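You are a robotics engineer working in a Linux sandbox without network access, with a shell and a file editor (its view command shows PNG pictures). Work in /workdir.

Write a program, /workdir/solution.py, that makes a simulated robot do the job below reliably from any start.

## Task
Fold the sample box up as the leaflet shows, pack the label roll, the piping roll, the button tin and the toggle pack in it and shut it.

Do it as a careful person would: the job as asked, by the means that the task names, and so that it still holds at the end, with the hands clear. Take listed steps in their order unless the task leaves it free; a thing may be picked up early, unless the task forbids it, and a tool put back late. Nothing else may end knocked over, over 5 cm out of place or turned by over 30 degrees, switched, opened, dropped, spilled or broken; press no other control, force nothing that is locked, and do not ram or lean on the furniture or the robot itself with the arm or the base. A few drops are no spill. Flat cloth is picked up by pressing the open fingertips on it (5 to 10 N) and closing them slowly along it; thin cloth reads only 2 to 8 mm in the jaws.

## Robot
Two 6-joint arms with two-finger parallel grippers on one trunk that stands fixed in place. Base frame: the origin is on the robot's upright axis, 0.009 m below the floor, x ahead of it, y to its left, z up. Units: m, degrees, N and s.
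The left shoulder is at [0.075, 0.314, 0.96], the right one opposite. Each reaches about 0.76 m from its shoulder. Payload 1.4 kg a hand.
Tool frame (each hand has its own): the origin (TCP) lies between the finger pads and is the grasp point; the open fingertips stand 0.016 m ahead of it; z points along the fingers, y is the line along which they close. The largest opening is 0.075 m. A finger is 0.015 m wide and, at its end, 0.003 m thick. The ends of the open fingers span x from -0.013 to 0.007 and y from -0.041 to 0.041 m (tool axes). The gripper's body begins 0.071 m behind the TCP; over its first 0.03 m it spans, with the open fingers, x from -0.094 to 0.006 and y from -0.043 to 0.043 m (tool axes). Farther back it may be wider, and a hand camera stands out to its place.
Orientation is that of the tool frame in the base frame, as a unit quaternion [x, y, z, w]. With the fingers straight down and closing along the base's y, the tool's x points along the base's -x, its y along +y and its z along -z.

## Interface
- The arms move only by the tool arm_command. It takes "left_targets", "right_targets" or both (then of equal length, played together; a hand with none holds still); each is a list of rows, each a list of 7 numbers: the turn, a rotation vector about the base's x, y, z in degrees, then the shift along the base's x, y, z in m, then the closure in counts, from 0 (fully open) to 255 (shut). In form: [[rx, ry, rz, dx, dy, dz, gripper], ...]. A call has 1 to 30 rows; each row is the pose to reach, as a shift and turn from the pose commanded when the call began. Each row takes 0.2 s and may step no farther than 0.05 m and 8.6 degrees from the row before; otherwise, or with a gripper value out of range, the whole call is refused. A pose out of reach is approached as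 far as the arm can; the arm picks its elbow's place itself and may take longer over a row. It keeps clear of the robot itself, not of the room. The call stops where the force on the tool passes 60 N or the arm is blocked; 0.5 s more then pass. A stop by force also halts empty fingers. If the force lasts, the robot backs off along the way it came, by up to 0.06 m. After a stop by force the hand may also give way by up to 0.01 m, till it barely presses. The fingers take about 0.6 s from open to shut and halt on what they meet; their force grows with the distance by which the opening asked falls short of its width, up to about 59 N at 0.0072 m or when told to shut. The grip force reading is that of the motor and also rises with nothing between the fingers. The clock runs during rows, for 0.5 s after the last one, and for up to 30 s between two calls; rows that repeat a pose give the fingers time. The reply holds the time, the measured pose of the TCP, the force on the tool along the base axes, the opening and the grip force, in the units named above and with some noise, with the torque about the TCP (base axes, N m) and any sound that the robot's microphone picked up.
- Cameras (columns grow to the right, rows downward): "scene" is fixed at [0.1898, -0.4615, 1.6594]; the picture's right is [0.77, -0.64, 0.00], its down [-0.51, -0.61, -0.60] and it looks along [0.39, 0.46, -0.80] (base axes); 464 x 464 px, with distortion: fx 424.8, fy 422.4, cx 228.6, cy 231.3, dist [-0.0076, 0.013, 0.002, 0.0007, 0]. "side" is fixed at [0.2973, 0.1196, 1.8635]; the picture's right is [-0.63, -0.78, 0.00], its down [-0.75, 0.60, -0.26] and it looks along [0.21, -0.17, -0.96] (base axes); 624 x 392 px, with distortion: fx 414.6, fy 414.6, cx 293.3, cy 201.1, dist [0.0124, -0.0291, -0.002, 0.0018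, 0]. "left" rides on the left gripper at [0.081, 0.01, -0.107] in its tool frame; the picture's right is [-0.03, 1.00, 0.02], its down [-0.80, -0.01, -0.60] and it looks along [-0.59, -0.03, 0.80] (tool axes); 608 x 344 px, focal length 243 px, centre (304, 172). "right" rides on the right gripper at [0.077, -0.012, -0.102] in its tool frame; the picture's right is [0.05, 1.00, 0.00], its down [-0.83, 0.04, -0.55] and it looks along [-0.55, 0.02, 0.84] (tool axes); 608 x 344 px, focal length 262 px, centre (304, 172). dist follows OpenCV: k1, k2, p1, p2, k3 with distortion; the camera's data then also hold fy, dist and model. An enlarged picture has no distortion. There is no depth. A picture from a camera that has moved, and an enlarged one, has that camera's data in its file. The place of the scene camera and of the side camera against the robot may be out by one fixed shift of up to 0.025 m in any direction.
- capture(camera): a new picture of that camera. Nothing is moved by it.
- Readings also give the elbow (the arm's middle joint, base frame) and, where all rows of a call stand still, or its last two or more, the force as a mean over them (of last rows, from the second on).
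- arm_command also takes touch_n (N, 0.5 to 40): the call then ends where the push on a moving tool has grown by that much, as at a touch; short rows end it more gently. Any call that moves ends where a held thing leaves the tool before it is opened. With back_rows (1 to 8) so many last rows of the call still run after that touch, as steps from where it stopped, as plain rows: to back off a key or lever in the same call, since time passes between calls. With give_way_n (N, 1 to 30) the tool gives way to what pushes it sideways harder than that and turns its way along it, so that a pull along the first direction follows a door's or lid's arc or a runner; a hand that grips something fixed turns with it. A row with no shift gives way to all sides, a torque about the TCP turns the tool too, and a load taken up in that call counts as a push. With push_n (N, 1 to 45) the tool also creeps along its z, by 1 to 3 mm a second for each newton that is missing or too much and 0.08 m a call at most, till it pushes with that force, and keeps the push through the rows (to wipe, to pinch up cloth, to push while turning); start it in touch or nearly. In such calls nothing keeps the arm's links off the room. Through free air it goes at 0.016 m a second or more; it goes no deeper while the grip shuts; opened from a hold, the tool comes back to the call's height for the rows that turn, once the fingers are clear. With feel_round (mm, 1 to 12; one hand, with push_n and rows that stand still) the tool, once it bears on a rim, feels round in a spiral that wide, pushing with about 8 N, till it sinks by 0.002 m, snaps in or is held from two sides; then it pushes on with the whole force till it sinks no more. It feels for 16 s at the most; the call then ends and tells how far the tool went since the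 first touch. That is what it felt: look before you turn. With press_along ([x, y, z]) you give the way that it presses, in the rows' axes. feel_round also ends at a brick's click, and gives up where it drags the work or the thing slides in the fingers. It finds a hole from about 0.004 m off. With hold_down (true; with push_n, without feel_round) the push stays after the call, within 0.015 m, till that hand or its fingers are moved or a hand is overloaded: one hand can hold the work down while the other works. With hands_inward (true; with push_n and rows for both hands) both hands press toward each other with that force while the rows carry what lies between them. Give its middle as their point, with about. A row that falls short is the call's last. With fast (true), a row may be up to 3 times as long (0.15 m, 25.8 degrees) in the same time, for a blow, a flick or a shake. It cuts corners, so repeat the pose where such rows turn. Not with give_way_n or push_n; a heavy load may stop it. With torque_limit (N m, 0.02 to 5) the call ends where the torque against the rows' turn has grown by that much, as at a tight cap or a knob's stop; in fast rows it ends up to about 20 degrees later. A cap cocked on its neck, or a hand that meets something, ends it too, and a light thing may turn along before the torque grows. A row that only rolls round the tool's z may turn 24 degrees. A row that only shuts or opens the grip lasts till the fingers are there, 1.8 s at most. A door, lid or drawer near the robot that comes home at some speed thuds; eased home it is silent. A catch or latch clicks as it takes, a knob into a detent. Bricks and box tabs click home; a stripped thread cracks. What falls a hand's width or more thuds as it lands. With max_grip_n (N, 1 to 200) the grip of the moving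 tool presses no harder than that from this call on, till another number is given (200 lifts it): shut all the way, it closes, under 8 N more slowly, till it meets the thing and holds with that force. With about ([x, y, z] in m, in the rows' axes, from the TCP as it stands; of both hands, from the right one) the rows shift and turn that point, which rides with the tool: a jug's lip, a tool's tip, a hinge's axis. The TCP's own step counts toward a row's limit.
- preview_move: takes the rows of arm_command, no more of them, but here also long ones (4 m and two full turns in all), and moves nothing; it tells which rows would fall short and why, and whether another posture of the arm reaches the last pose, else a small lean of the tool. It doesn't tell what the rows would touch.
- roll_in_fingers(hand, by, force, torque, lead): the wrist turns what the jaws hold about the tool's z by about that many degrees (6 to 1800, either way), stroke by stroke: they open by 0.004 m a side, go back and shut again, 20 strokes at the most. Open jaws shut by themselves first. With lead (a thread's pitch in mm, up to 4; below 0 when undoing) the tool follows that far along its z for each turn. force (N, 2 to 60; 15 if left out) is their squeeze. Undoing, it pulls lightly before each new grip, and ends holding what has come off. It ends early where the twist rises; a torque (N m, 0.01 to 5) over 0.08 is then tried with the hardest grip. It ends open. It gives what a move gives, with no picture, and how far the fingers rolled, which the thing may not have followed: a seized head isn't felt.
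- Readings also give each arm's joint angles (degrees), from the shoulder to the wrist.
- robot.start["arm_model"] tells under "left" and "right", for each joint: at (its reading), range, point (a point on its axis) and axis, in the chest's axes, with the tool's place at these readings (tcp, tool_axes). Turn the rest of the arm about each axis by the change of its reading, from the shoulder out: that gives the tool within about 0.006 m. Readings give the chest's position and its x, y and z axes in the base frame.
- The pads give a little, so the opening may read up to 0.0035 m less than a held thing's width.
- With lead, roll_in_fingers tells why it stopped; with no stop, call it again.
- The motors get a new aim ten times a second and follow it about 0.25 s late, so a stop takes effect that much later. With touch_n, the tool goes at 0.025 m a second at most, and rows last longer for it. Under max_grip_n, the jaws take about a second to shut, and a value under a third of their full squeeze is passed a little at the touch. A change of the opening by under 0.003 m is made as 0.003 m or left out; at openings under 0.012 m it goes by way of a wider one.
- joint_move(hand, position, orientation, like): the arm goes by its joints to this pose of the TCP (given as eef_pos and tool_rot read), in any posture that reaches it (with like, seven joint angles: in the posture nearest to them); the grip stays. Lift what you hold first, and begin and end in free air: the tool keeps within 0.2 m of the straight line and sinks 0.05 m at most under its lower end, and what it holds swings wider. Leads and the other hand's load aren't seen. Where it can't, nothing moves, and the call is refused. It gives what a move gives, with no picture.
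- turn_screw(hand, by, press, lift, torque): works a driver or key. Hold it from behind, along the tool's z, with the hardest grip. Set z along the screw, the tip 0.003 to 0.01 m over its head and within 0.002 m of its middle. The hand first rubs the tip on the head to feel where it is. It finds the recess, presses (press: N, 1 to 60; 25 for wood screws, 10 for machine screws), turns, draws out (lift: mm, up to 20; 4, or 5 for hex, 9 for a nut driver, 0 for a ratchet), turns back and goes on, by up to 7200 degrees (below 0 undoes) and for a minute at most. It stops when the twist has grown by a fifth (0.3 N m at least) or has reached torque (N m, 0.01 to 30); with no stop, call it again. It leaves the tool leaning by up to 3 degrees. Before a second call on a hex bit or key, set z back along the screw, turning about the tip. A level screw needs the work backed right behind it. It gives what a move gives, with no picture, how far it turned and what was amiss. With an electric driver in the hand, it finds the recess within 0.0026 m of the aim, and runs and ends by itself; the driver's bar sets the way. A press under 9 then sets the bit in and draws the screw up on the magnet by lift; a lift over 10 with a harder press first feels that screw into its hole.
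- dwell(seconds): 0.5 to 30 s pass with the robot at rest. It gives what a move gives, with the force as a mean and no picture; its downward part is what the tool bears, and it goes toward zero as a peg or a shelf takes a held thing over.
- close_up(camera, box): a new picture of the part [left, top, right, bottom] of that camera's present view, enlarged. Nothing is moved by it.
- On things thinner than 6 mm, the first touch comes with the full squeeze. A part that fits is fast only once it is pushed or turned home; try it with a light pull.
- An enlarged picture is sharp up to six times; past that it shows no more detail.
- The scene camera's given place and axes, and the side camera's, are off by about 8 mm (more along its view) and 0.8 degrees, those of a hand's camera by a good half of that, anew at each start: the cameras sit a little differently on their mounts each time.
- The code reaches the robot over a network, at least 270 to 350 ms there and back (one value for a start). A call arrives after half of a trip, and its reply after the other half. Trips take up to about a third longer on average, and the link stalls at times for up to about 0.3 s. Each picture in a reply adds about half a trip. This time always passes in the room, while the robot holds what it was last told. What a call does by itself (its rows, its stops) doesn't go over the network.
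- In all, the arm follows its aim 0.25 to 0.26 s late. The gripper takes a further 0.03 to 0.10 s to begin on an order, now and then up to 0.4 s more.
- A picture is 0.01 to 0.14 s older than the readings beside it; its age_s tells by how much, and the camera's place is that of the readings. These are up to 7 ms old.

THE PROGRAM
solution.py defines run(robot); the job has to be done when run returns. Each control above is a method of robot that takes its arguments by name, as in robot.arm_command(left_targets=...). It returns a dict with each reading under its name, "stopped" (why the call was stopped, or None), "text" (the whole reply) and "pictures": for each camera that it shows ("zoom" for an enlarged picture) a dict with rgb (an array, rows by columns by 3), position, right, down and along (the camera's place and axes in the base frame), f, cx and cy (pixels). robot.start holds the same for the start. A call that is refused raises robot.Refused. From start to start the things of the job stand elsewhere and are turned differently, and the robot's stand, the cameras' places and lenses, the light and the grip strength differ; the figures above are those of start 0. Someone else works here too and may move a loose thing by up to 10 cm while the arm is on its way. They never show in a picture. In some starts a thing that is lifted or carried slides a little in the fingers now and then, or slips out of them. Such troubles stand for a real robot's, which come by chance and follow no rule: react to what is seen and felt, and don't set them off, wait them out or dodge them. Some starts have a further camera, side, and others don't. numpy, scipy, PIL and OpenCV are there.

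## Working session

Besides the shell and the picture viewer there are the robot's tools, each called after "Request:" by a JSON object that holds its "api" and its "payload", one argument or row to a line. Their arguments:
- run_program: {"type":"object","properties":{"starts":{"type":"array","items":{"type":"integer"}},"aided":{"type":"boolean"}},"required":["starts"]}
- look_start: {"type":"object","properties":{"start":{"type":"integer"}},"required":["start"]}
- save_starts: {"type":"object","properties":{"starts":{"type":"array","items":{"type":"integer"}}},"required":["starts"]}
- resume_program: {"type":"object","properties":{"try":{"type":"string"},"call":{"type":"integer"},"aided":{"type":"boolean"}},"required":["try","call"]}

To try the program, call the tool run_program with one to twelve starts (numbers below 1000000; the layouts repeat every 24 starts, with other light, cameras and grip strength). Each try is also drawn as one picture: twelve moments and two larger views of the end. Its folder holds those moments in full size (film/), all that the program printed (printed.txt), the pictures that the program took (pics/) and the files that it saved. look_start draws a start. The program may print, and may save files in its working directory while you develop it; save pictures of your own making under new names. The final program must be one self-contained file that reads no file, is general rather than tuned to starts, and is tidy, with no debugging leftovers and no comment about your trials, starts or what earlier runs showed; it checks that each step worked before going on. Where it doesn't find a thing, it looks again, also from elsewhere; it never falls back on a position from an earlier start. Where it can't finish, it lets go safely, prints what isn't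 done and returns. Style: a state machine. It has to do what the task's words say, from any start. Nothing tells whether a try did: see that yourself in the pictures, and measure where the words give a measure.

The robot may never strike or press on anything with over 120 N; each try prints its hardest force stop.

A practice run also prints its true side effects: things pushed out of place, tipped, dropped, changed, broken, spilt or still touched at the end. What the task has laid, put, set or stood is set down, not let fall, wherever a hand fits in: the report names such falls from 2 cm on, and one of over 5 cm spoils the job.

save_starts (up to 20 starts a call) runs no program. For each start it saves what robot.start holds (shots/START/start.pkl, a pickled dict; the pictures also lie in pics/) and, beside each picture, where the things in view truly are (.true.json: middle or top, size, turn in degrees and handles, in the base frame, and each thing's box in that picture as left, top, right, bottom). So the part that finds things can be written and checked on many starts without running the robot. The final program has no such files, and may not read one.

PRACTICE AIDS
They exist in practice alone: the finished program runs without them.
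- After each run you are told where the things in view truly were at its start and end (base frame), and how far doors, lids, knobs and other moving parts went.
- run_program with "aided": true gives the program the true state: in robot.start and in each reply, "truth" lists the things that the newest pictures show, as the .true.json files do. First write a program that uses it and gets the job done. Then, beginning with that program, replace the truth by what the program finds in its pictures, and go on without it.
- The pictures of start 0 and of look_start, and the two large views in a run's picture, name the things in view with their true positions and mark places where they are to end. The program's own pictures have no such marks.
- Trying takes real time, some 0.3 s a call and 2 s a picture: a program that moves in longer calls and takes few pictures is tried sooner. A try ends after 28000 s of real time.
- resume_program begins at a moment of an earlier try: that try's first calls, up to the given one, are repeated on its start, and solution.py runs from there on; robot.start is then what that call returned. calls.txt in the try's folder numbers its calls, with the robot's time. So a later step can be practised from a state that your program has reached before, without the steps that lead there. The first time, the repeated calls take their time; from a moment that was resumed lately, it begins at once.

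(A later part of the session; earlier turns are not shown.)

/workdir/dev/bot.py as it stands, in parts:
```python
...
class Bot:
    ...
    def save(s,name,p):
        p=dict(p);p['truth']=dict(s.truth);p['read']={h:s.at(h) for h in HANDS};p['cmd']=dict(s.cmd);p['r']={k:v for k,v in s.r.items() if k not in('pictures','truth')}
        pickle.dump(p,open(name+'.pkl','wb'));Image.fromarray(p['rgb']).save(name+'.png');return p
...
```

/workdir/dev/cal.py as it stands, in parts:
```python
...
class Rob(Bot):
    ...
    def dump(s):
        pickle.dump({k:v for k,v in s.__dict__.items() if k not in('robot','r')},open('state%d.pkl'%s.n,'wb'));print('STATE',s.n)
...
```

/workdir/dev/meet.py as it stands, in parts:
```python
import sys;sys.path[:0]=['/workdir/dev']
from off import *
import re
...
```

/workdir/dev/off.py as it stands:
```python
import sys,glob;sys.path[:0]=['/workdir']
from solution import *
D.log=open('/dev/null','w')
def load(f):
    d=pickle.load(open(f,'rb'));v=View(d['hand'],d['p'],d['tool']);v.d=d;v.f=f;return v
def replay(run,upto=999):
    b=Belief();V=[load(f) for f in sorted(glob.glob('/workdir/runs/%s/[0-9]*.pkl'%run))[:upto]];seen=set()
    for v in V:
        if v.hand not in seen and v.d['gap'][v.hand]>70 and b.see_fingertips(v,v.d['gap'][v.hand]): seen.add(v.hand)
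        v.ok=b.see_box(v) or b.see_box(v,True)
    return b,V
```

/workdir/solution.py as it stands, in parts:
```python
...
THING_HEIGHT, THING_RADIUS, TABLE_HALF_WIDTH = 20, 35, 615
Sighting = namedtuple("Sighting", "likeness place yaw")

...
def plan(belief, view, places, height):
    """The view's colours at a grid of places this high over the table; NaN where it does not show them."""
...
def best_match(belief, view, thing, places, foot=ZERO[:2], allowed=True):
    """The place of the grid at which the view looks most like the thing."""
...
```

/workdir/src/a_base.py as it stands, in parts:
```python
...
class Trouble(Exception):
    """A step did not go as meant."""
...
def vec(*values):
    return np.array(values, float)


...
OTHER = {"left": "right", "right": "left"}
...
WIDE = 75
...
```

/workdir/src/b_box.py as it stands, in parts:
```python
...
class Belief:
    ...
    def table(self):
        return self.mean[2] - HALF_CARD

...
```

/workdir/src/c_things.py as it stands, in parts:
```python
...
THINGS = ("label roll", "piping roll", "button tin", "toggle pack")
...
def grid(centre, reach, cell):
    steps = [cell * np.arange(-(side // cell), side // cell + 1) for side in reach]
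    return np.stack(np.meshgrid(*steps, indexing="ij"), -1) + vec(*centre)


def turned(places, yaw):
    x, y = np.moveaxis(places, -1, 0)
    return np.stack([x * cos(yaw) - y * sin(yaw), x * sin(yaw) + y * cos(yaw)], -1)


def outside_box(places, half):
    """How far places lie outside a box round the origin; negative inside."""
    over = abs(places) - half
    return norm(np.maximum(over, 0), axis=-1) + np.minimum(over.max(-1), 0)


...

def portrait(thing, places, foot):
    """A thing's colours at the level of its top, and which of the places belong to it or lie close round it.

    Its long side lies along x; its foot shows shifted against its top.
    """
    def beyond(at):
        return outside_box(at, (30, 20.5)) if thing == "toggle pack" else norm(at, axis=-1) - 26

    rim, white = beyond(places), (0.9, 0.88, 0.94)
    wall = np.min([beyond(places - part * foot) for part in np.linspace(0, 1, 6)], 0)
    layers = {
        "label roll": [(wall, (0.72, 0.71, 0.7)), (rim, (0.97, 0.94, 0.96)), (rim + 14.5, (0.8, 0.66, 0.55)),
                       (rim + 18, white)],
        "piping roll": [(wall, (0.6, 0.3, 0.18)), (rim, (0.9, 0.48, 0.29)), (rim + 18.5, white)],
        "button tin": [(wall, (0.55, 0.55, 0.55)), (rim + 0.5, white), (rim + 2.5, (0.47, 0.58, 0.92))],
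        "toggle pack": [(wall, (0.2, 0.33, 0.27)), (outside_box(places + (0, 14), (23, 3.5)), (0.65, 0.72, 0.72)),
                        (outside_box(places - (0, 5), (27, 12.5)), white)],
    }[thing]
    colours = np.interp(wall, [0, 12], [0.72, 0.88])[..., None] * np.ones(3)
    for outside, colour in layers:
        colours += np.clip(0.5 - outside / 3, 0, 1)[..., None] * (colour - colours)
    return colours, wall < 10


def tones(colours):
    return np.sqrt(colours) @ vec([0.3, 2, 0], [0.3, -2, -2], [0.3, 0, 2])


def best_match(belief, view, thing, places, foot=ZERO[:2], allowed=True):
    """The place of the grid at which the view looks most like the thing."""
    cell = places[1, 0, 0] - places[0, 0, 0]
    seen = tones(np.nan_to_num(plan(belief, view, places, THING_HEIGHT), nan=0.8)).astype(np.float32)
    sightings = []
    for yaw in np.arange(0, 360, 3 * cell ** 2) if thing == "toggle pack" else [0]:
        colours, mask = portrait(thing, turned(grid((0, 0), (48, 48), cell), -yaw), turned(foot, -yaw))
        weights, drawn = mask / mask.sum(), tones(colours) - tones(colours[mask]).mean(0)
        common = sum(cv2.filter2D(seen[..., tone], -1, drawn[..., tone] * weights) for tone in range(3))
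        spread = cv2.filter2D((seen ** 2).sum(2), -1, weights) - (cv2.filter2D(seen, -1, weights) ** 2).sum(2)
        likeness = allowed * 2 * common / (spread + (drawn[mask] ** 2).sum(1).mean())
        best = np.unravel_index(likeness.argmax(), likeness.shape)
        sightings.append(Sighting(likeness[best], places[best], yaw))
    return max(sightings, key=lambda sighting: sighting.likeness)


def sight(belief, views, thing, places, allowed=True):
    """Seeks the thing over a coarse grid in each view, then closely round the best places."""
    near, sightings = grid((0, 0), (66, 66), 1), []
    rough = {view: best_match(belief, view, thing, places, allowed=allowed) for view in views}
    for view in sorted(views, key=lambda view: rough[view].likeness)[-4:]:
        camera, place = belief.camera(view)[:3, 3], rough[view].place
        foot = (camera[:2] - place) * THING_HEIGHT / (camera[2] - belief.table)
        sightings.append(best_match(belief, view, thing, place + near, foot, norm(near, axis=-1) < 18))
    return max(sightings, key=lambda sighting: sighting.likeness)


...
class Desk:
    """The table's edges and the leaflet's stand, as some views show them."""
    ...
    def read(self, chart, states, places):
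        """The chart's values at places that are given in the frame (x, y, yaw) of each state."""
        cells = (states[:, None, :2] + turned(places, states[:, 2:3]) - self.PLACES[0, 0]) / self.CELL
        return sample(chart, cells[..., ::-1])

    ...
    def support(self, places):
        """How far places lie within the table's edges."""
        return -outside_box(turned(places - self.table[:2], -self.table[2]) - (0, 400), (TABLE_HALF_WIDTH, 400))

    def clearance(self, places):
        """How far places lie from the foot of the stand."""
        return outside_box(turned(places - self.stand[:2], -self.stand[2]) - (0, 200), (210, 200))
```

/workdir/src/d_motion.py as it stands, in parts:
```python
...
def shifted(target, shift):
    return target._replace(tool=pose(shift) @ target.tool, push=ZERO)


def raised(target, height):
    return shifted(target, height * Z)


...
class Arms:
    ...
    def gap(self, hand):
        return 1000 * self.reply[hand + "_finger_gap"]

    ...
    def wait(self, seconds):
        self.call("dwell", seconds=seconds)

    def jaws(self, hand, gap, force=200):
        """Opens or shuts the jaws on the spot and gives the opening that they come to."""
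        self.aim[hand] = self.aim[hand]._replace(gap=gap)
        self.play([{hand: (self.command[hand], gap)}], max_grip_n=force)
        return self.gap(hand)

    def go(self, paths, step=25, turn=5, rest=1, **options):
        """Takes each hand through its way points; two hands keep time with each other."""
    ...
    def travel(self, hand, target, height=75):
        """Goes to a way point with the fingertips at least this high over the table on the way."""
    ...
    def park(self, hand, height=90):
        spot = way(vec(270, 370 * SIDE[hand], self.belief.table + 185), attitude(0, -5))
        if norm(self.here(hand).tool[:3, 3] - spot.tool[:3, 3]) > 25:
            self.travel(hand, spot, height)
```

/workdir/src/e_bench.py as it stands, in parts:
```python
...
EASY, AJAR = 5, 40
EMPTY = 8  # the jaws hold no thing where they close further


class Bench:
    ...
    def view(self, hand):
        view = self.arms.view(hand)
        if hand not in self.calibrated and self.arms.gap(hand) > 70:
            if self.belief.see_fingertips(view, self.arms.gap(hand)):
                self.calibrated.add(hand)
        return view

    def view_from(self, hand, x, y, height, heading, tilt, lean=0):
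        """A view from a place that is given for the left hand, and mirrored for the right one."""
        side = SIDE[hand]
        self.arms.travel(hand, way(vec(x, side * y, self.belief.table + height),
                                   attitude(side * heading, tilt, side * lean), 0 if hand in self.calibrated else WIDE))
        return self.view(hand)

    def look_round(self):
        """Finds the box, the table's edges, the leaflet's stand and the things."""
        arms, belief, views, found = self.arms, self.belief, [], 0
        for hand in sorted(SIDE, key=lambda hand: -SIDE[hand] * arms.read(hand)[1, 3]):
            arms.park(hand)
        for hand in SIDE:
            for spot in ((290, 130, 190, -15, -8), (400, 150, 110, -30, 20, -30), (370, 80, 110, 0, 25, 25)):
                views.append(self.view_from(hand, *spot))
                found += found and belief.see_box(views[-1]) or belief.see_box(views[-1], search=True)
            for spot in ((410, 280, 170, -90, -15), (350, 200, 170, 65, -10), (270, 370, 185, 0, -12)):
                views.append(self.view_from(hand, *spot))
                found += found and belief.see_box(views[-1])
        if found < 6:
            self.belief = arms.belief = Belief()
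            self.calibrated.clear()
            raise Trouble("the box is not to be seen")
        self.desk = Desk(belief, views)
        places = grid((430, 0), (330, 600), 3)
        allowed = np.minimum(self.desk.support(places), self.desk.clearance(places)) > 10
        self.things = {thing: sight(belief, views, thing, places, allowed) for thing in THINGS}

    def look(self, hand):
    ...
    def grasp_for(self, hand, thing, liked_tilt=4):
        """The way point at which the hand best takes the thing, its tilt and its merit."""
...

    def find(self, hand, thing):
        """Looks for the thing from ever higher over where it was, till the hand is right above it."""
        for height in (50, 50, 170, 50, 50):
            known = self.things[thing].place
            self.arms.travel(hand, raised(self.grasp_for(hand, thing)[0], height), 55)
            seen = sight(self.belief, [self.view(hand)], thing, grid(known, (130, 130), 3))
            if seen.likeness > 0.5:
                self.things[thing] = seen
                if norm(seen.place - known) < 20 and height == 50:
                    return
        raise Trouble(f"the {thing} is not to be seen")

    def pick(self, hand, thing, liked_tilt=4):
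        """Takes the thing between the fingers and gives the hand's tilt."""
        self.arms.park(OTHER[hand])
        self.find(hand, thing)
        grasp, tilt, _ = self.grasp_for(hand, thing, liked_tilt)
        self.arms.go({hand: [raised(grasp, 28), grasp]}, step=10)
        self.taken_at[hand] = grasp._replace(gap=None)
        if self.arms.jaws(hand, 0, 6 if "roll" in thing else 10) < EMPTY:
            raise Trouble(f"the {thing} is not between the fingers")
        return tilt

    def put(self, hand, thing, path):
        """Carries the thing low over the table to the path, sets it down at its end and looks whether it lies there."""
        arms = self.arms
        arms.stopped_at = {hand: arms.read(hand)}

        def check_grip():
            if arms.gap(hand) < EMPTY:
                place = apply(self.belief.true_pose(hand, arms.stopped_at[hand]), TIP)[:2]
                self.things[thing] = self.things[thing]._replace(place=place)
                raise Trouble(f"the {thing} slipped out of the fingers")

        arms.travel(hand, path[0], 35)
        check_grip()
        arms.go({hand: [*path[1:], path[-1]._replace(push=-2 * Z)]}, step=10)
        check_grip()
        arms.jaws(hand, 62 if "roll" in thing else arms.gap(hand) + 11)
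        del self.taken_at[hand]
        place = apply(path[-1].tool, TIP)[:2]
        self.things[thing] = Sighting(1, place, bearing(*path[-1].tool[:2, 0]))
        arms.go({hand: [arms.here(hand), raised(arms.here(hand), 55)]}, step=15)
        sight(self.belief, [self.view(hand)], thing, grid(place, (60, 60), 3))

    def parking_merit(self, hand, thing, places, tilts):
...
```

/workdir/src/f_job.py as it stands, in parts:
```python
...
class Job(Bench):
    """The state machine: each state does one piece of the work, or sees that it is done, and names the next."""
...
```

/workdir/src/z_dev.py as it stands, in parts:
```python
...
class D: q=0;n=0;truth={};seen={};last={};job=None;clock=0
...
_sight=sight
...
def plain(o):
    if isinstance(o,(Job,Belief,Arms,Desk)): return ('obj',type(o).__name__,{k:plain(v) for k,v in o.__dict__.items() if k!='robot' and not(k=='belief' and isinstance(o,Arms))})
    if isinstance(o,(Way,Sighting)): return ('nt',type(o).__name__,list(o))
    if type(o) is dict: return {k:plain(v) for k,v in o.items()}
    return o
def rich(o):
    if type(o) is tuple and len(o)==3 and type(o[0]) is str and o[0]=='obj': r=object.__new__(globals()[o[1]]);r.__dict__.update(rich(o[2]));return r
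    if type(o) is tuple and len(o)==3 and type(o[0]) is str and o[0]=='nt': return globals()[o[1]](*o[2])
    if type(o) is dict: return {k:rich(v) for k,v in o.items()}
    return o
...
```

```bash
cd /workdir && cat > src/z_exp.py <<'E'
def exp(self):
    arms=self.arms
    for thing in THINGS:
        hand='left' if self.things[thing].place[1]>0 else 'right'
        for force in ((1.5,2.5,3.5) if 'roll' in thing else (3,5)):
            arms.park(OTHER[hand])
            arms.travel(hand, raised(self.grasp_for(hand, thing)[0], 50), 55)
            self.things[thing]=sight(self.belief,[self.view(hand)],thing,grid(self.things[thing].place,(21,21),3))
            grasp=self.grasp_for(hand,thing)[0]
            arms.go({hand:[raised(grasp,28),grasp]},step=10);t=D.clock
            g=arms.jaws(hand,0,force);print('GRIP',thing,force,g,D.clock-t,file=D.log);grasp=grasp._replace(gap=None)
            arms.wait(2);print(' wait',arms.gap(hand),arms.reply[hand+'_finger_force'],file=D.log)
            arms.go({hand:[raised(grasp,18),shifted(grasp,vec(30,0,18)),raised(grasp,18)]},step=25);arms.wait(5);self.view(hand)
            print(' up',arms.gap(hand),D.truth[thing]['centre'],file=D.log)
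            arms.go({hand:[grasp]},step=10);arms.jaws(hand,WIDE);arms.go({hand:[raised(grasp,50)]});self.view(hand);print(' down',D.truth[thing]['centre'],file=D.log)
    return None
Job.exp=exp
E
./build "resume='085_start2/state26',state='exp'"
```

```text
(no output)
```

Request:
{"api": "resume_program", "payload": {
  "try": "085_start2",
  "call": 26,
  "aided": true
}}

```text
start 2: the program ran to its end; ended at 361 s after 126 calls; force stops 0; side effects: none; picture: runs/088_start2/film.png
truly, at the start (base frame, m): sample box middle [0.395, -0.072, 0.741], turned -75.0 degrees; label roll middle [0.477, 0.178, 0.75]; sample box inside top [0.397, -0.071, 0.742], turned -75.0 degrees; piping roll middle [0.305, 0.258, 0.75]; button tin middle [0.242, -0.261, 0.749], turned 76.0 degrees; toggle pack middle [0.202, -0.356, 0.749], turned -4.0 degrees; sample box right front ear middle [0.33, -0.203, 0.741], turned to -0.0 degrees (shut 90.0, open 0.0); sample box right side middle [0.424, -0.178, 0.741], turned to 0.0 degrees (shut 90.0, open 0.0); sample box wall top middle [0.277, -0.103, 0.741], turned to -0.0 degrees (shut 90.0, open 0.0); sample box inner wall middle [0.252, -0.11, 0.741], turned to 0.0 degrees (shut 90.0, open 0.0); sample box front wall middle [0.303, -0.096, 0.741], turned to -0.0 degrees (shut 90.0, open 0.0); sample box left front ear middle [0.273, 0.01, 0.741], turned to -0.0 degrees (shut 90.0, open 0.0); sample box left side middle [0.367, 0.035, 0.741], turned to 0.0 degrees (shut 90.0, open 0.0); sample box right back ear middle [0.515, -0.153, 0.741], turned to 0.0 degrees (shut 90.0, open 0.0); sample box left back ear middle [0.459, 0.059, 0.741], turned to 0.0 degrees (shut 90.0, open 0.0); sample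 box back wall middle [0.487, -0.047, 0.741], turned to -0.0 degrees (shut 90.0, open 0.0)
truly, at the end (base frame, m): sample box middle [0.395, -0.072, 0.741], turned -75.0 degrees; label roll middle [0.478, 0.181, 0.75]; sample box inside top [0.397, -0.071, 0.742], turned -75.0 degrees; piping roll middle [0.296, 0.254, 0.75]; button tin middle [0.235, -0.261, 0.749], turned 78.0 degrees; toggle pack middle [0.207, -0.355, 0.749], turned -2.0 degrees; sample box right front ear middle [0.33, -0.203, 0.741], turned to -0.0 degrees (shut 90.0, open 0.0); sample box right side middle [0.424, -0.178, 0.741], turned to 0.0 degrees (shut 90.0, open 0.0); sample box inner wall middle [0.252, -0.11, 0.741], turned to 0.0 degrees (shut 90.0, open 0.0); sample box wall top middle [0.277, -0.103, 0.741], turned to -0.0 degrees (shut 90.0, open 0.0); sample box front wall middle [0.303, -0.096, 0.741], turned to -0.0 degrees (shut 90.0, open 0.0); leaflet middle [0.595, -0.503, 0.872], turned -102.0 degrees; sample box right back ear middle [0.515, -0.153, 0.741], turned to 0.0 degrees (shut 90.0, open 0.0); sample box left side middle [0.367, 0.035, 0.741], turned to 0.0 degrees (shut 90.0, open 0.0); sample box left back ear middle [0.459, 0.059, 0.741], turned to 0.0 degrees (shut 90.0, open 0.0); sample box left front ear middle [0.273, 0.01, 0.741], turned to -0.0 degrees (shut 90.0, open 0.0)
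truly, parts that move: sample box right front ear turns from 90 (shut) to 0 (open) degrees: -0 at the start, -0 to -0 on the way, -0 at the end; sample box right side turns from 90 (shut) to 0 (open) degrees: 0 at the start, 0 to 0 on the way, 0 at the end; sample box wall top turns from 90 (shut) to 0 (open) degrees: -0 at the start, -0 to -0 on the way, -0 at the end; sample box inner wall turns from 90 (shut) to 0 (open) degrees: 0 at the start, 0 to 0 on the way, 0 at the end; sample box front wall turns from 90 (shut) to 0 (open) degrees: -0 at the start, -0 to -0 on the way, -0 at the end; sample box left front ear turns from 90 (shut) to 0 (open) degrees: -0 at the start, -0 to -0 on the way, -0 at the end; sample box left side turns from 90 (shut) to 0 (open) degrees: 0 at the start, 0 to 0 on the way, 0 at the end; sample box right back ear turns from 90 (shut) to 0 (open) degrees: 0 at the start, 0 to 0 on the way, 0 at the end
```

```bash
cd /workdir && grep -E "GRIP|^ (wait|up|down)|SIGHT|left the|TROUBLE" runs/088_start2/log.txt | sed -E 's/([0-9]\.[0-9]{3})[0-9]+/\1/g' | cut -c1-80 | paste -sd' ' | sed 's/ [0-9]* SIGHT/\nS/g'; ls runs/088_start2/*.png | tr '\n' ' ' | sed 's/runs.088_start2.//g'
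```

```text
28 SIGHT label roll 0.75 [462. 189.] [-15.  11.] GRIP label roll 1.5 28.9 3.899  wait 25.1 1.6  up 25.1 [0.48, 0.18, 0.77]  down [0.479, 0.18, 0.75]
S label roll 0.36 [466. 191.] [-13.  11.] GRIP label roll 2.5 24.7 4.399  wait 24.7 1.9  up 24.299 [0.482, 0.183, 0.765]  down [0.48, 0.183, 0.75]
S label roll 0.36 [462. 190.] [-18.   7.] GRIP label roll 3.5 22.0 4.5  wait 22.0 3.3  up 22.0 [0.479, 0.181, 0.766]  down [0.478, 0.181, 0.75]
S piping roll 0.34 [298. 257.] [-7. -1.] GRIP piping roll 1.5 23.900 4.200  wait 23.900 1.5  up 23.900 [0.304, 0.254, 0.765]  down [0.302, 0.254, 0.75]
S piping roll 0.80 [283. 262.] [-19.   8.] GRIP piping roll 2.5 27.0 4.300  wait 27.0 1.3  up 27.0 [0.304, 0.254, 0.766]  down [0.301, 0.255, 0.75]
S piping roll 0.37 [275. 271.] [-26.  16.] GRIP piping roll 3.5 27.0 4.400  wait 27.0 2.6  up 27.0 [0.298, 0.254, 0.767]  down [0.296, 0.254, 0.75]
S button tin 0.31 [ 225. -264.] [-17.  -3.] GRIP button tin 3 52.400 2.599  wait 52.400 7.3  up 52.400 [0.234, -0.257, 0.767]  down [0.23, -0.26, 0.749]
S button tin 0.45 [ 230. -251.] [0. 9.] GRIP button tin 5 52.400 3.300  wait 52.400 5.8  up 52.400 [0.235, -0.261, 0.768]  down [0.235, -0.261, 0.749]
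S toggle pack 0.72 [ 197. -351.] [-5.  5.] GRIP toggle pack 3 38.4 3.700  wait 38.4 5.8  up 38.4 [0.206, -0.356, 0.765]  down [0.205, -0.356, 0.749]
S toggle pack 0.35 [ 191. -351.] [-14.   5.] GRIP toggle pack 5 38.4 3.5  wait 38.4 7.5  up 38.4 [0.209, -0.356, 0.766]  down [0.207, -0.355, 0.749]
028.png 034.png 038.png 040.png 046.png 050.png 052.png 058.png 062.png 064.png 070.png 074.png 076.png 082.png 086.png 088.png 094.png 098.png 101.png 107.png 111.png 113.png 119.png 123.png 125.png 131.png 135.png 137.png 143.png 147.png film.png 
```

```bash
cd /workdir && : > src/z_exp.py && python3 - <<'E'
p='src/c_things.py';s=open(p).read()
a=s.index("def portrait(");b=s.index("def tones(")
s=s[:a]+'''def looks_of(thing, step):
    """The ways that a thing may look: its yaw, how much narrower a grip has left it, and how bright it is."""
    if thing == "toggle pack":
        return product(range(0, 360, step), [1], [1])
    shapes = [(0, 1), *((yaw, 0.62) for yaw in range(0, 180, step + 15) if "roll" in thing)]
    return [(*shape, light) for shape in shapes for light in ((0.8, 0.93, 1.06) if thing == "label roll" else (1,))]


def portrait(thing, places, foot, narrowed, light):
    """A thing's colours at the level of its top, and which of the places belong to it or lie close round it.

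    Its long side lies along x; its foot shows shifted against its top.
    """
    def beyond(at):
        return outside_box(at, (30, 20.5)) if thing == "toggle pack" else norm(at / (1, narrowed), axis=-1) - 25.5

    rim, white = beyond(places), (0.9, 0.88, 0.94)
    wall = np.min([beyond(places - part * foot) for part in np.linspace(0, 1, 6)], 0)
    layers = {
        "label roll": [(wall, (0.72, 0.71, 0.7)), (rim, (0.9, 0.86, 0.89)), (rim + 14.5, (0.8, 0.66, 0.58)),
                       (rim + 18, (0.94, 0.9, 0.98))],
        "piping roll": [(wall, (0.6, 0.3, 0.18)), (rim, (0.9, 0.48, 0.29)), (rim + 18.5, white)],
        "button tin": [(wall, (0.55, 0.55, 0.55)), (rim, white), (rim + 2, (0.47, 0.58, 0.92))],
        "toggle pack": [(wall, (0.2, 0.33, 0.27)), (outside_box(places + (0, 14), (23, 3.5)), (0.65, 0.72, 0.72)),
                        (outside_box(places - (0, 5), (27, 12.5)), white)],
    }[thing]
    colours = np.interp(wall, [0, 12], [0.72, 0.88])[..., None] * np.ones(3)
    for outside, colour in layers:
        colours += np.clip(0.5 - outside / 3, 0, 1)[..., None] * (light * vec(*colour) - colours)
    return colours, wall < 10


'''+s[b:]
s=s.replace('''    for yaw in np.arange(0, 360, 3 * cell ** 2) if thing == "toggle pack" else [0]:
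        colours, mask = portrait(thing, turned(grid((0, 0), (48, 48), cell), -yaw), turned(foot, -yaw))''','''    for yaw, *look in looks_of(thing, round(3 * cell ** 2)):
        colours, mask = portrait(thing, turned(grid((0, 0), (48, 48), cell), -yaw), turned(foot, -yaw), *look)''')
open(p,'w').write(s)
E
./build ""; cat > /tmp/t7.py <<'E'
import sys,re,os;sys.path[:0]=['/workdir/dev']
from off import *
cases=pickle.load(open('/tmp/cases.pkl','rb'))
if sys.argv[1]=='a':
  for T in THINGS:
    o=[];t0=time.time()
    for run,n,t,l,p,b in cases:
        if t!=T or (t!='label roll' and '084' in run and l>.5): continue
        v=load('runs/%s/%03d.pkl'%(run,n));g=grid(p,(130,130),3);s=_sight(b,[v],t,g);f=_sight(b,[v],t,g,norm(g-s.place,axis=-1)>50)
        o.append('%d>%d/%d%s'%(100*l,100*s.likeness,100*f.likeness,'!'*int(norm(s.place-p)>5)))
    print(T,*o,'%.1fs'%((time.time()-t0)/len(o)/2))
else:
  for n in range(12):
    b,V=pickle.load(open('/tmp/s%d.pkl'%n,'rb'));d=Desk(b,V);g=grid((430,0),(330,600),3);al=np.minimum(d.support(g),d.clearance(g))>10;o=[];t0=time.time();j=rich(pickle.load(open('/workdir/runs/000_dry/s%d'%n,'rb'))[0]);j.desk=d
    for t in THINGS[:2]:
        s=_sight(b,V,t,g,al);j.things[t]=s;f=_sight(b,V,t,g,al&(norm(g-s.place,axis=-1)>50)) if t[0]=='l' else s;o.append('%d/%d e%d'%(100*s.likeness,100*f.likeness,norm(s.place-1000*vec(*V[-1].d['truth'][t]['centre'][:2]))))
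    print(n,*o,d.table.round(),'%.0fs'%(time.time()-t0));pickle.dump((plain(j),'clear_table'),open('/workdir/runs/000_dry/s%d'%n,'wb'))
E
sed -i 's/^from off import \*/from off import *\nfrom solution import _sight/' /tmp/t7.py; export OMP_NUM_THREADS=1; (python3 /tmp/t7.py a > /tmp/ta & python3 /tmp/t7.py b > /tmp/tb; wait); cat /tmp/ta /tmp/tb
```

```text
label roll 61>75/34 16>20/26! 60>73/13 13>66/32! 65>73/29 32>73/21 79>76/26 40>68/33 73>73/28 45>74/15 60>73/15 26>30/21! 68>75/16 31>68/19 78>76/26 41>66/33 28>78/29 31>79/30 40>74/21 28>78/26 30>78/26 72>73/29 45>73/31 69>69/19 36>65/29 0.7s
piping roll 60>90/2 56>77/27 91>91/8 67>89/3 92>90/26 72>83/27 93>93/7 69>90/5 76>77/28 56>85/8 0.2s
button tin 74>73/32 76>75/16 76>75/15 78>77/7 79>78/17 80>79/20 79>79/5 81>80/8 81>80/13 80>80/4 68>68/2 69>68/16 0.0s
toggle pack 71>70/22 47>45/22 47>45/15 47>46/29 42>42/31 63>70/17 76>76/16 72>71/21 71>70/23 71>33/20! 71>71/23 64>63/22 33>34/26! 77>76/16 76>76/20 2.5s
0 74/45 e10 93/93 e11 [296.  74. -76.] 21s
1 69/50 e12 88/88 e9 [213. -76. -95.] 20s
2 80/22 e20 94/94 e17 [176. -46. -98.] 21s
3 75/42 e6 89/89 e5 [178. -65. -85.] 20s
4 66/51 e14 89/89 e12 [223. -27. -79.] 22s
5 71/47 e15 89/89 e7 [225. -63. -88.] 20s
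6 70/38 e10 78/78 e19 [ 265.  -56. -100.] 20s
7 67/38 e5 87/87 e4 [173.  85. -83.] 21s
8 68/39 e5 92/92 e1 [ 264. -110.  -96.] 18s
9 72/36 e6 88/88 e2 [194. -33. -83.] 20s
10 70/49 e6 90/90 e9 [208. -12. -83.] 19s
11 81/43 e8 89/89 e2 [229.  -6. -97.] 21s
```

```bash
cd /workdir && cat > /tmp/t8.py <<'E'
import sys,re,os;sys.path[:0]=['/workdir/dev']
from off import *
from solution import _sight
cases=pickle.load(open('/tmp/cases.pkl','rb'));tiles=[]
for run,n,t,l,p,b in cases:
    if t!='toggle pack' or not(l==.71 or l<.48): continue
    v=load('runs/%s/%03d.pkl'%(run,n));g=grid(p,(130,130),3);s=_sight(b,[v],t,g)
    if s.likeness>.5: continue
    r=best_match(b,v,t,g);r2=best_match(b,v,t,g,allowed=norm(g-p,axis=-1)<15);print(run,n,s,r,r2)
    c=np.nan_to_num(plan(b,v,grid(p,(130,130),1),20));tiles.append(np.clip(c*200,0,255).astype(np.uint8))
Image.fromarray(np.hstack(tiles)).save('/tmp/a.png')
E
python3 /tmp/t8.py | sed 's/Sighting//g;s/np.float[0-9]*//g;s/array//g' | cut -c1-250
```

```text
083_start4 589 (likeness=(0.4523737743303877), place=([393.6,  41.9]), yaw=309) (likeness=(0.3309296511065211), place=([391.6,  58.9]), yaw=216) (likeness=(0.26567171446934457), place=([388.6,  43.9]), yaw=297)
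084_start0 48 (likeness=(0.4592855539081287), place=([580., 372.]), yaw=228) (likeness=(0.3052467952978017), place=([585., 389.]), yaw=324) (likeness=(0.2839078663506653), place=([570., 374.]), yaw=216)
084_start0 50 (likeness=(0.4618660012399702), place=([580., 372.]), yaw=231) (likeness=(0.3043822629950281), place=([585., 389.]), yaw=324) (likeness=(0.2951450135213409), place=([573., 374.]), yaw=216)
084_start0 52 (likeness=(0.42133266597237606), place=([584., 356.]), yaw=150) (likeness=(0.37036528365169596), place=([584., 356.]), yaw=162) (likeness=(0.37036528365169596), place=([584., 356.]), yaw=162)
085_start2 28 (likeness=(0.33571319043170916), place=([ 199., -313.]), yaw=357) (likeness=(0.4782308324158065), place=([ 197., -324.]), yaw=0) (likeness=(0.47164133644519884), place=([ 197., -351.]), yaw=189)
085_start3 44 (likeness=(0.34940463571924474), place=([ 406.4, -288.5]), yaw=261) (likeness=(0.43110825353073623), place=([ 408.4, -271.5]), yaw=0) (likeness=(0.43110825353073623), place=([ 408.4, -271.5]), yaw=0)
```

View /tmp/a.png

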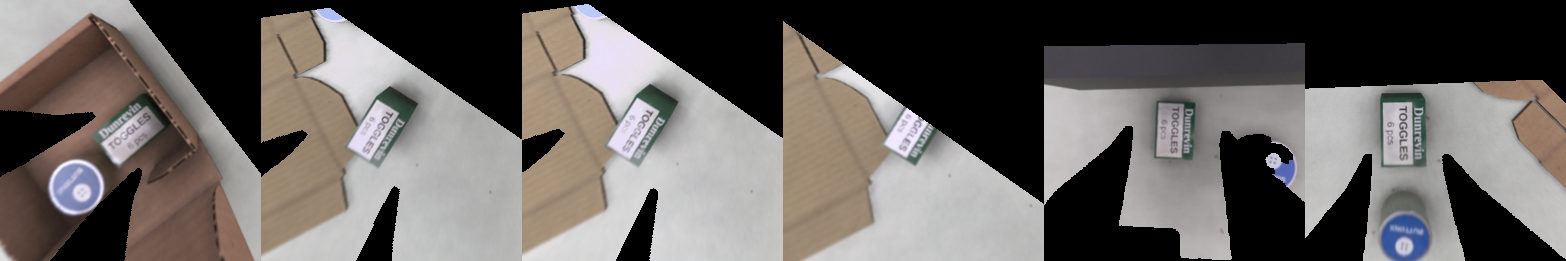

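```bash
cd /workdir && python3 - <<'E'
p='src/c_things.py';s=open(p).read()
s=s.replace("near, sightings = grid((0, 0), (66, 66), 1), []","near, sightings = grid((0, 0), (80, 80), 1), []").replace("norm(near, axis=-1) < 18))","norm(near, axis=-1) < 36))")
s=s.replace("rough[view].likeness)[-4:]","rough[view].likeness)[-3:]")
open(p,'w').write(s)
p='src/e_bench.py';s=open(p).read()
a=s.index("    def find(self, hand, thing):");b=s.index("    def pick(self")
s=s[:a]+'''    def find(self, hand, thing):
        """Takes the hand right above the thing, wherever that has got to."""
        for _ in range(4):
            known = self.things[thing].place
            self.arms.travel(hand, raised(self.grasp_for(hand, thing)[0], 50), 55)
            seen = sight(self.belief, [self.view(hand)], thing, grid(known, (150, 150), 3))
            if seen.likeness > 0.35 and norm(seen.place - known) < 20:
                self.things[thing] = seen
                return
            self.things[thing] = seen if seen.likeness > ALIKE else self.spot(thing, [
                self.view_from(hand, 300, 370, 185, heading, -12) for heading in (-35, 35)])
        raise Trouble(f"the {hand} hand does not get to the {thing}")

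'''+s[b:]
s=s.replace('''        places = grid((430, 0), (330, 600), 3)
        allowed = np.minimum(self.desk.support(places), self.desk.clearance(places)) > 10
        self.things = {thing: sight(belief, views, thing, places, allowed) for thing in THINGS}
''','''        self.things = {thing: self.spot(thing, views) for thing in THINGS}

    def spot(self, thing, views):
        """Where on the whole table the views show the thing."""
        places = grid((430, 0), (330, 660), 3)
        allowed = np.minimum(self.desk.support(places), self.desk.clearance(places)) > 10
        seen = sight(self.belief, views, thing, places, allowed)
        if seen.likeness < ALIKE:
            raise Trouble(f"the {thing} is not to be seen")
        return seen
''')
s=s.replace("EMPTY = 8  # the jaws hold no thing where they close further\n","EMPTY = 8  # the jaws hold no thing where they close further\nALIKE = 0.53  # the least likeness that tells a thing from the others\n")
s=s.replace('''self.arms.jaws(hand, 0, 6 if "roll" in thing else 10)''','''self.arms.jaws(hand, 0, 5)''')
s=s.replace('''        sight(self.belief, [self.view(hand)], thing, grid(place, (60, 60), 3))
''','''        seen = sight(self.belief, [self.view(hand)], thing, grid(place, (150, 150), 3))
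        if seen.likeness > ALIKE:
            self.things[thing] = seen
''').replace("sets it down at its end and looks whether it lies there.","sets it down at its end and looks where it lies.")
open(p,'w').write(s)
E
./build ""; export OMP_NUM_THREADS=1; cat dev/dry.py | head -50; seq 0 11 | xargs -P2 -I{} python3 dev/dry.py 000_dry/s{} 2>&1 | cut -c1-250 | tail -40
```

```text
# offline dry run of the job from a dumped state with an ideal robot and no vision: python3 dev/dry.py run/stateN [state] [ticks]
import sys;sys.path[:0]=['/workdir/dev']
from off import *
import solution as S
class Fake:
    Refused=KeyError
    def __init__(s,a): s.a=a;s.T={h:a.read(h) for h in SIDE};s.g={h:75 for h in SIDE};s.rows=0
    def r(s):
        d=dict(text='heard: click, click',stopped=None,clock=s.rows*.2)
        for h in SIDE: d.update({h+'_eef_pos':s.T[h][:3,3]/1000,h+'_tool_rot':Rotation.from_matrix(s.T[h][:3,:3]).as_quat(),h+'_finger_gap':s.g[h]/1000,h+'_finger_force':0})
        return d
    def arm_command(s,**k):
        w=S.where()
        for h in SIDE:
            if h+'_targets' in k: s.T[h]=s.a.aim[h].tool;s.g[h]=max(s.a.aim[h].gap,45 if w[:3] in('pic','put','cre') else 10 if w[:10]=='fold_front' else 3);n=len(k[h+'_targets'])
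        s.rows+=n+3;return s.r()
    def dwell(s,seconds): s.rows+=5*seconds;return s.r()
def dry(f,state=None,ticks=80):
    j,st,*_=pickle.load(open('/workdir/runs/'+f,'rb'));j=rich(j);j.__dict__.setdefault('packed',[]);j.__dict__.setdefault('taken_at',{});j.arms.belief=j.belief;j.arms.robot=Fake(j.arms);st=state or st;out=[]
    def look(s,h): s.belief.cov*=.01
    Bench.look=look;Bench.view=lambda s,h:None;S.sight=lambda b,v,t,p:Sighting(1,p.mean((0,1)),0);Bench.find=lambda s,h,t:s.arms.travel(h,raised(s.grasp_for(h,t)[0],50))
    for i in range(ticks):
        p=j.belief.mean[[0,1,3]].copy()
        try: n=getattr(j,st)()
        except Trouble as e:
            import traceback;out.append('TROUBLE %s %s'%(e,[f'{t.name}:{t.lineno}' for t in traceback.extract_tb(e.__traceback__)[1:-2]]));break
        q=j.belief.mean[[0,1,3]]
        if norm(p-q)>1: out.append('%s%s'%(st[-9:],np.round([*q[:2],wrap(q[2])]).astype(int)))
        st=n
        if st is None: break
    print(f,*out,st,'t%.0f'%D.clock);return j
if __name__=='__main__':
    D.log=open('/tmp/dry%s.log'%(sys.argv[1][9:] if 'dry' in sys.argv[1] else ''),'w');dry(sys.argv[1],*sys.argv[2:3])
000_dry/s1 old_sides[ 420   46 -106] fold_ears[424  10 -77] old_wings[337  96 -87] old_wings[315 -66 -56] aise_back[391 -45  -4] pack[398   1 -50] shut[390 -50   0] None t1033
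000_dry/s0 old_sides[410  30 -62] old_sides[ 420   46 -106] fold_ears[424  15 -77] old_wings[344 107 -85] old_wings[ 409 -164  -80] fold_flap[393 -42  -8] pack[398   3 -50] shut[392 -49   0] None t1055
000_dry/s2 fold_ears[424   9 -77] fold_ears[417  39 -98] old_wings[346 108 -85] old_wings[315 -65 -57] aise_back[392 -47  -4] pack[399   2 -50] shut[390 -50   0] None t1049
000_dry/s3 fold_ears[424  19 -76] fold_ears[416  37 -98] old_wings[342 103 -86] old_wings[317 -66 -57] aise_back[390 -47  -3] pack[400   1 -50] shut[390 -50   0] None t1058
000_dry/s4 fold_ears[415  41 -97] fold_ears[424  18 -76] old_wings[340  98 -87] old_wings[315 -63 -56] aise_back[388 -46  -3] pack[400   1 -50] shut[390 -50   0] None t1014
000_dry/s5 old_sides[421  15 -71] fold_ears[415  37 -98] old_wings[340 102 -86] old_wings[314 -64 -56] aise_back[391 -44  -3] pack[399   1 -50] shut[390 -50   0] None t1023
000_dry/s6 fold_ears[424  13 -77] fold_ears[414  43 -97] old_wings[344 107 -85] old_wings[318 -69 -58] aise_back[390 -45  -4] pack[398   1 -50] shut[390 -50   0] None t1022
000_dry/s7 old_sides[404 -49 104] fold_ears[373  76 -55] fold_ears[399  77 -69] fold_ears[354 106 -83] old_front[447  97 -73] old_wings[346 108 -85] old_wings[266 -22 -45] aise_back[389 -47  -3] pack[399   0 -50] shut[390 -50   0] None t1085
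000_dry/s8 old_sides[ 410   30 -122] fold_ears[419  31 -99] fold_ears[424  14 -77] old_wings[342 103 -86] old_wings[321 -72 -58] fold_flap[395 -42  -8] pack[399   1 -50] shut[390 -50   0] None t1042
000_dry/s9 old_sides[ 413   57 -105] fold_ears[424  14 -77] old_wings[342 103 -86] old_wings[309 -61 -55] aise_back[389 -42  -4] pack[398   3 -50] shut[390 -50   0] None t1036
000_dry/s10 old_sides[427  18 -85] old_sides[ 419   71 -103] fold_ears[424  12 -77] old_wings[343 104 -86] old_wings[307 -54 -54] aise_back[391 -45  -3] pack[400   0 -50] shut[390 -50   0] None t1055
000_dry/s11 old_sides[407  35 145] fold_ears[424  14 -77] fold_ears[414  41 -97] old_wings[344 105 -85] old_wings[316 -66 -57] aise_back[391 -44  -4] pack[398   1 -50] shut[390 -50   0] None t1074
```

```bash
cd /workdir && ./build "fails=1,idle=5"
```

```text
(no output)
```

Request:
{"api": "run_program", "payload": {
  "starts": [0,2,3],
  "aided": true
}}

```text
start 0: the program ran to its end; ended at 821 s after 275 calls; force stops 1, the hardest at 60 N; side effects: none; picture: runs/089_start0/film.png
truly, at the start (base frame, m): sample box middle [0.462, 0.105, 0.75], turned -63.0 degrees; label roll middle [0.498, -0.111, 0.759]; sample box inside top [0.464, 0.106, 0.752], turned -63.0 degrees; piping roll middle [0.482, -0.208, 0.759]; button tin middle [0.45, 0.304, 0.759], turned 62.0 degrees; toggle pack middle [0.584, 0.346, 0.76], turned -33.0 degrees; sample box left side middle [0.413, 0.203, 0.75], turned to 0.0 degrees (shut 90.0, open 0.0); sample box left front ear middle [0.326, 0.159, 0.75], turned to -0.0 degrees (shut 90.0, open 0.0); sample box left back ear middle [0.497, 0.246, 0.75], turned to 0.0 degrees (shut 90.0, open 0.0)
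truly, at the end (base frame, m): sample box middle [0.497, 0.064, 0.75], turned -60.0 degrees; label roll middle [0.503, -0.408, 0.758]; sample box inside top [0.498, 0.065, 0.752], turned -60.0 degrees; piping roll middle [0.477, -0.31, 0.759]; button tin middle [0.421, 0.35, 0.759], turned 69.0 degrees; toggle pack middle [0.519, 0.37, 0.76], turned 10.0 degrees; sample box inner wall middle [0.415, 0.016, 0.818], turned to 1.4 degrees (shut 90.0, open 0.0); sample box left front ear middle [0.406, 0.08, 0.777], turned to 86.6 degrees (shut 90.0, open 0.0); sample box left side middle [0.452, 0.141, 0.774], turned to 83.7 degrees (shut 90.0, open 0.0); sample box wall top middle [0.412, 0.014, 0.792], turned to 42.5 degrees (shut 90.0, open 0.0); sample box front wall middle [0.423, 0.021, 0.769], turned to 54.5 degrees (shut 90.0, open 0.0); sample box right front ear middle [0.468, -0.025, 0.779], turned to 87.7 degrees (shut 90.0, open 0.0); sample box left back ear middle [0.525, 0.153, 0.776], turned to 86.8 degrees (shut 90.0, open 0.0); sample box right side middle [0.543, -0.015, 0.773], turned to 79.4 degrees (shut 90.0, open 0.0); sample box right back ear middle [0.59, 0.043, 0.778], turned to 87.0 degrees (shut 90.0, open 0.0); sample box back wall middle [0.579, 0.112, 0.75], turned to -0.0 degrees (shut 90.0, open 0.0)
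truly, parts that move: sample box left side turns from 90 (shut) to 0 (open) degrees: 0 at the start, 0 to 140.6 on the way, 83.7 at the end; sample box left front ear turns from 90 (shut) to 0 (open) degrees: -0 at the start, -12.7 to 146.9 on the way, 86.6 at the end; sample box left back ear turns from 90 (shut) to 0 (open) degrees: 0 at the start, -12.7 to 151.8 on the way, 86.8 at the end; sample box front wall turns from 90 (shut) to 0 (open) degrees: -0 at the start, -0 to 94.8 on the way, 54.5 at the end; sample box left lid wing turns from 90 (shut) to 0 (open) degrees: 0 at the start, 0 to 0 on the way, 0 at the end; sample box wall top turns from 90 (shut) to 0 (open) degrees: -0 at the start, -0.1 to 77.7 on the way, 42.5 at the end; sample box inner wall turns from 90 (shut) to 0 (open) degrees: -0 at the start, -0 to 11.8 on the way, 1.4 at the end; sample box back wall turns from 90 (shut) to 0 (open) degrees: -0 at the start, -0.8 to 0.2 on the way, -0 at the end

start 2: the program ran to its end; ended at 839 s after 294 calls; force stops 0; side effects: none; picture: runs/089_start2/film.png
truly, at the start (base frame, m): sample box middle [0.395, -0.072, 0.741], turned -75.0 degrees; label roll middle [0.477, 0.178, 0.75]; sample box inside top [0.397, -0.071, 0.742], turned -75.0 degrees; piping roll middle [0.305, 0.258, 0.75]; button tin middle [0.242, -0.261, 0.749], turned 76.0 degrees; toggle pack middle [0.202, -0.356, 0.749], turned -4.0 degrees; sample box right front ear middle [0.33, -0.203, 0.741], turned to -0.0 degrees (shut 90.0, open 0.0); sample box right side middle [0.424, -0.178, 0.741], turned to 0.0 degrees (shut 90.0, open 0.0); sample box wall top middle [0.277, -0.103, 0.741], turned to -0.0 degrees (shut 90.0, open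 0.0); sample box inner wall middle [0.252, -0.11, 0.741], turned to 0.0 degrees (shut 90.0, open 0.0); sample box front wall middle [0.303, -0.096, 0.741], turned to -0.0 degrees (shut 90.0, open 0.0); sample box left front ear middle [0.273, 0.01, 0.741], turned to -0.0 degrees (shut 90.0, open 0.0); sample box left side middle [0.367, 0.035, 0.741], turned to 0.0 degrees (shut 90.0, open 0.0); sample box right back ear middle [0.515, -0.153, 0.741], turned to 0.0 degrees (shut 90.0, open 0.0); sample box left back ear middle [0.459, 0.059, 0.741], turned to 0.0 degrees (shut 90.0, open 0.0); sample box back wall middle [0.487, -0.047, 0.741], turned to -0.0 degrees (shut 90.0, open 0.0)
truly, at the end (base frame, m): sample box middle [0.432, 0.031, 0.741], turned -99.0 degrees; label roll middle [0.477, 0.351, 0.75]; sample box inside top [0.433, 0.031, 0.743], turned -99.0 degrees; piping roll middle [0.319, 0.352, 0.75]; button tin middle [0.294, -0.454, 0.749], turned -32.0 degrees; toggle pack middle [0.305, -0.355, 0.749], turned -13.0 degrees; sample box left side middle [0.446, 0.119, 0.765], turned to 83.1 degrees (shut 90.0, open 0.0); sample box left front ear middle [0.372, 0.102, 0.768], turned to 86.7 degrees (shut 90.0, open 0.0); sample box inner wall middle [0.357, 0.043, 0.792], turned to 57.1 degrees (shut 90.0, open 0.0); sample box wall top middle [0.334, 0.047, 0.782], turned to 53.5 degrees (shut 90.0, open 0.0); sample box right front ear middle [0.353, -0.017, 0.768], turned to 86.7 degrees (shut 90.0, open 0.0); sample box front wall middle [0.347, 0.045, 0.76], turned to 53.2 degrees (shut 90.0, open 0.0); sample box left back ear middle [0.51, 0.082, 0.768], turned to 86.9 degrees (shut 90.0, open 0.0); sample box right side middle [0.418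, -0.057, 0.765], turned to 83.5 degrees (shut 90.0, open 0.0); sample box right back ear middle [0.489, -0.042, 0.767], turned to 90.3 degrees (shut 90.0, open 0.0); sample box back wall middle [0.526, 0.016, 0.741], turned to -0.1 degrees (shut 90.0, open 0.0)
truly, parts that move: sample box right front ear turns from 90 (shut) to 0 (open) degrees: -0 at the start, -12.9 to 148.9 on the way, 86.7 at the end; sample box right side turns from 90 (shut) to 0 (open) degrees: 0 at the start, 0 to 140.6 on the way, 83.5 at the end; sample box wall top turns from 90 (shut) to 0 (open) degrees: -0 at the start, -0 to 98 on the way, 53.5 at the end; sample box inner wall turns from 90 (shut) to 0 (open) degrees: 0 at the start, 0 to 104.2 on the way, 57.1 at the end; sample box front wall turns from 90 (shut) to 0 (open) degrees: -0 at the start, -0 to 92.1 on the way, 53.2 at the end; sample box left front ear turns from 90 (shut) to 0 (open) degrees: -0 at the start, -11.7 to 150.2 on the way, 86.7 at the end; sample box left side turns from 90 (shut) to 0 (open) degrees: 0 at the start, 0 to 140.1 on the way, 83.1 at the end; sample box right back ear turns from 90 (shut) to 0 (open) degrees: 0 at the start, -12.8 to 154.5 on the way, 90.3 at the end

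start 3: the program ran to its end; ended at 886 s after 304 calls; force stops 0; side effects: none; picture: runs/089_start3/film.png
truly, at the start (base frame, m): sample box middle [0.417, -0.001, 0.735], turned 137.0 degrees; label roll middle [0.392, 0.245, 0.743]; sample box inside top [0.416, -0.002, 0.737], turned 137.0 degrees; piping roll middle [0.238, 0.158, 0.743]; button tin middle [0.612, -0.267, 0.744], turned -94.0 degrees; toggle pack middle [0.538, -0.157, 0.744], turned 81.0 degrees; sample box left lid wing middle [0.36, -0.206, 0.735], turned to 0.0 degrees (shut 90.0, open 0.0); sample box left back ear middle [0.432, -0.145, 0.735], turned to 0.0 degrees (shut 90.0, open 0.0); sample box lid middle [0.29, -0.135, 0.735], turned to 0.0 degrees (shut 90.0, open 0.0); sample box lid flap middle [0.231, -0.198, 0.735], turned to 0.0 degrees (shut 90.0, open 0.0); sample box back wall middle [0.352, -0.07, 0.735], turned to -0.0 degrees (shut 90.0, open 0.0); sample box right side middle [0.337, 0.075, 0.735], turned to 0.0 degrees (shut 90.0, open 0.0); sample box right front ear middle [0.404, 0.145, 0.735], turned to -0.0 degrees (shut 90.0, open 0.0); sample box left side middle [0.497, -0.077, 0.735], turned to 0.0 degrees (shut 90.0, open 0.0); sample box right back ear middle [0.272, 0.006, 0.735], turned to 0.0 degrees (shut 90.0, open 0.0); sample box right lid wing middle [0.215, -0.069, 0.735], turned to 0.0 degrees (shut 90.0, open 0.0)
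truly, at the end (base frame, m): sample box middle [0.493, 0.044, 0.735], turned -88.0 degrees; label roll middle [0.386, 0.362, 0.743]; sample box inside top [0.495, 0.044, 0.737], turned -88.0 degrees; piping roll middle [0.3, 0.413, 0.743]; button tin middle [0.527, -0.294, 0.744], turned -97.0 degrees; toggle pack middle [0.427, -0.295, 0.744], turned 2.0 degrees; sample box inner wall middle [0.417, 0.041, 0.788], turned to 48.9 degrees (shut 90.0, open 0.0); sample box left side middle [0.49, 0.134, 0.759], turned to 82.1 degrees (shut 90.0, open 0.0); sample box left front ear middle [0.421, 0.102, 0.762], turned to 86.2 degrees (shut 90.0, open 0.0); sample box wall top middle [0.395, 0.04, 0.776], turned to 55.2 degrees (shut 90.0, open 0.0); sample box right front ear middle [0.426, -0.018, 0.762], turned to 87.2 degrees (shut 90.0, open 0.0); sample box front wall middle [0.408, 0.041, 0.754], turned to 53.4 degrees (shut 90.0, open 0.0); sample box right side middle [0.496, -0.045, 0.759], turned to 83.9 degrees (shut 90.0, open 0.0); sample box left back ear middle [0.559, 0.11, 0.762], turned to 90.4 degrees (shut 90.0, open 0.0); sample box right back ear middle [0.564, -0.016, 0.761], turned to 90.1 degrees (shut 90.0, open 0.0); sample box back wall middle [0.588, 0.048, 0.735], turned to -0.0 degrees (shut 90.0, open 0.0)
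truly, parts that move: sample box left lid wing turns from 90 (shut) to 0 (open) degrees: 0 at the start, 0 to 0.1 on the way, 0.1 at the end; sample box left back ear turns from 90 (shut) to 0 (open) degrees: 0 at the start, -9 to 153.8 on the way, 90.4 at the end; sample box lid turns from 90 (shut) to 0 (open) degrees: 0 at the start, -0.2 to 0 on the way, -0 at the end; sample box lid flap turns from 90 (shut) to 0 (open) degrees: 0 at the start, 0 to 0 on the way, 0 at the end; sample box back wall turns from 90 (shut) to 0 (open) degrees: -0 at the start, -1 to 1.9 on the way, -0 at the end; sample box right side turns from 90 (shut) to 0 (open) degrees: 0 at the start, 0 to 141.3 on the way, 83.9 at the end; sample box right front ear turns from 90 (shut) to 0 (open) degrees: -0 at the start, -14.3 to 148.5 on the way, 87.2 at the end; sample box left side turns from 90 (shut) to 0 (open) degrees: 0 at the start, 0 to 138.8 on the way, 82.1 at the end
```

```bash
cd /workdir; ./sm 089; for s in 0 2; do a=$(grep -n "hold:" runs/089_start$s/log.txt | wc -l); n=$(grep "^== fold_front" runs/089_start$s/log.txt | awk '{print $3}' | tr '\n' ' '); echo $s $n; done
```

```text
089_start0 |survey@0 miss24 |clear_table@26 |sides@64 r:rs16 -0 16 r:rs24 30 46 l:ls8 -0 stop118 2 21 38 76 |ears@150 stop163 miss177 miss177 !(box is not where it was) miss190 |front@222 !(front wall's tabs did not click) t738
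089_start2 |survey@0 |clear_table@26 |sides@63 r:rs8 -0 21 39 68 r:ls8 1 20 37 49 |ears@124 |front@193 !(front wall's tabs did not click) miss258 miss258 !(front wall's tabs did not click) t734
089_start3 |survey@0 |clear_table@26 |sides@63 r:ls16 0 3 20 29 44 r:rs8 0 19 35 54 |ears@131 |front@201 !(front wall's tabs did not click) !(front wall's tabs did not click) t777
0 222 233
2 193 203 245
```

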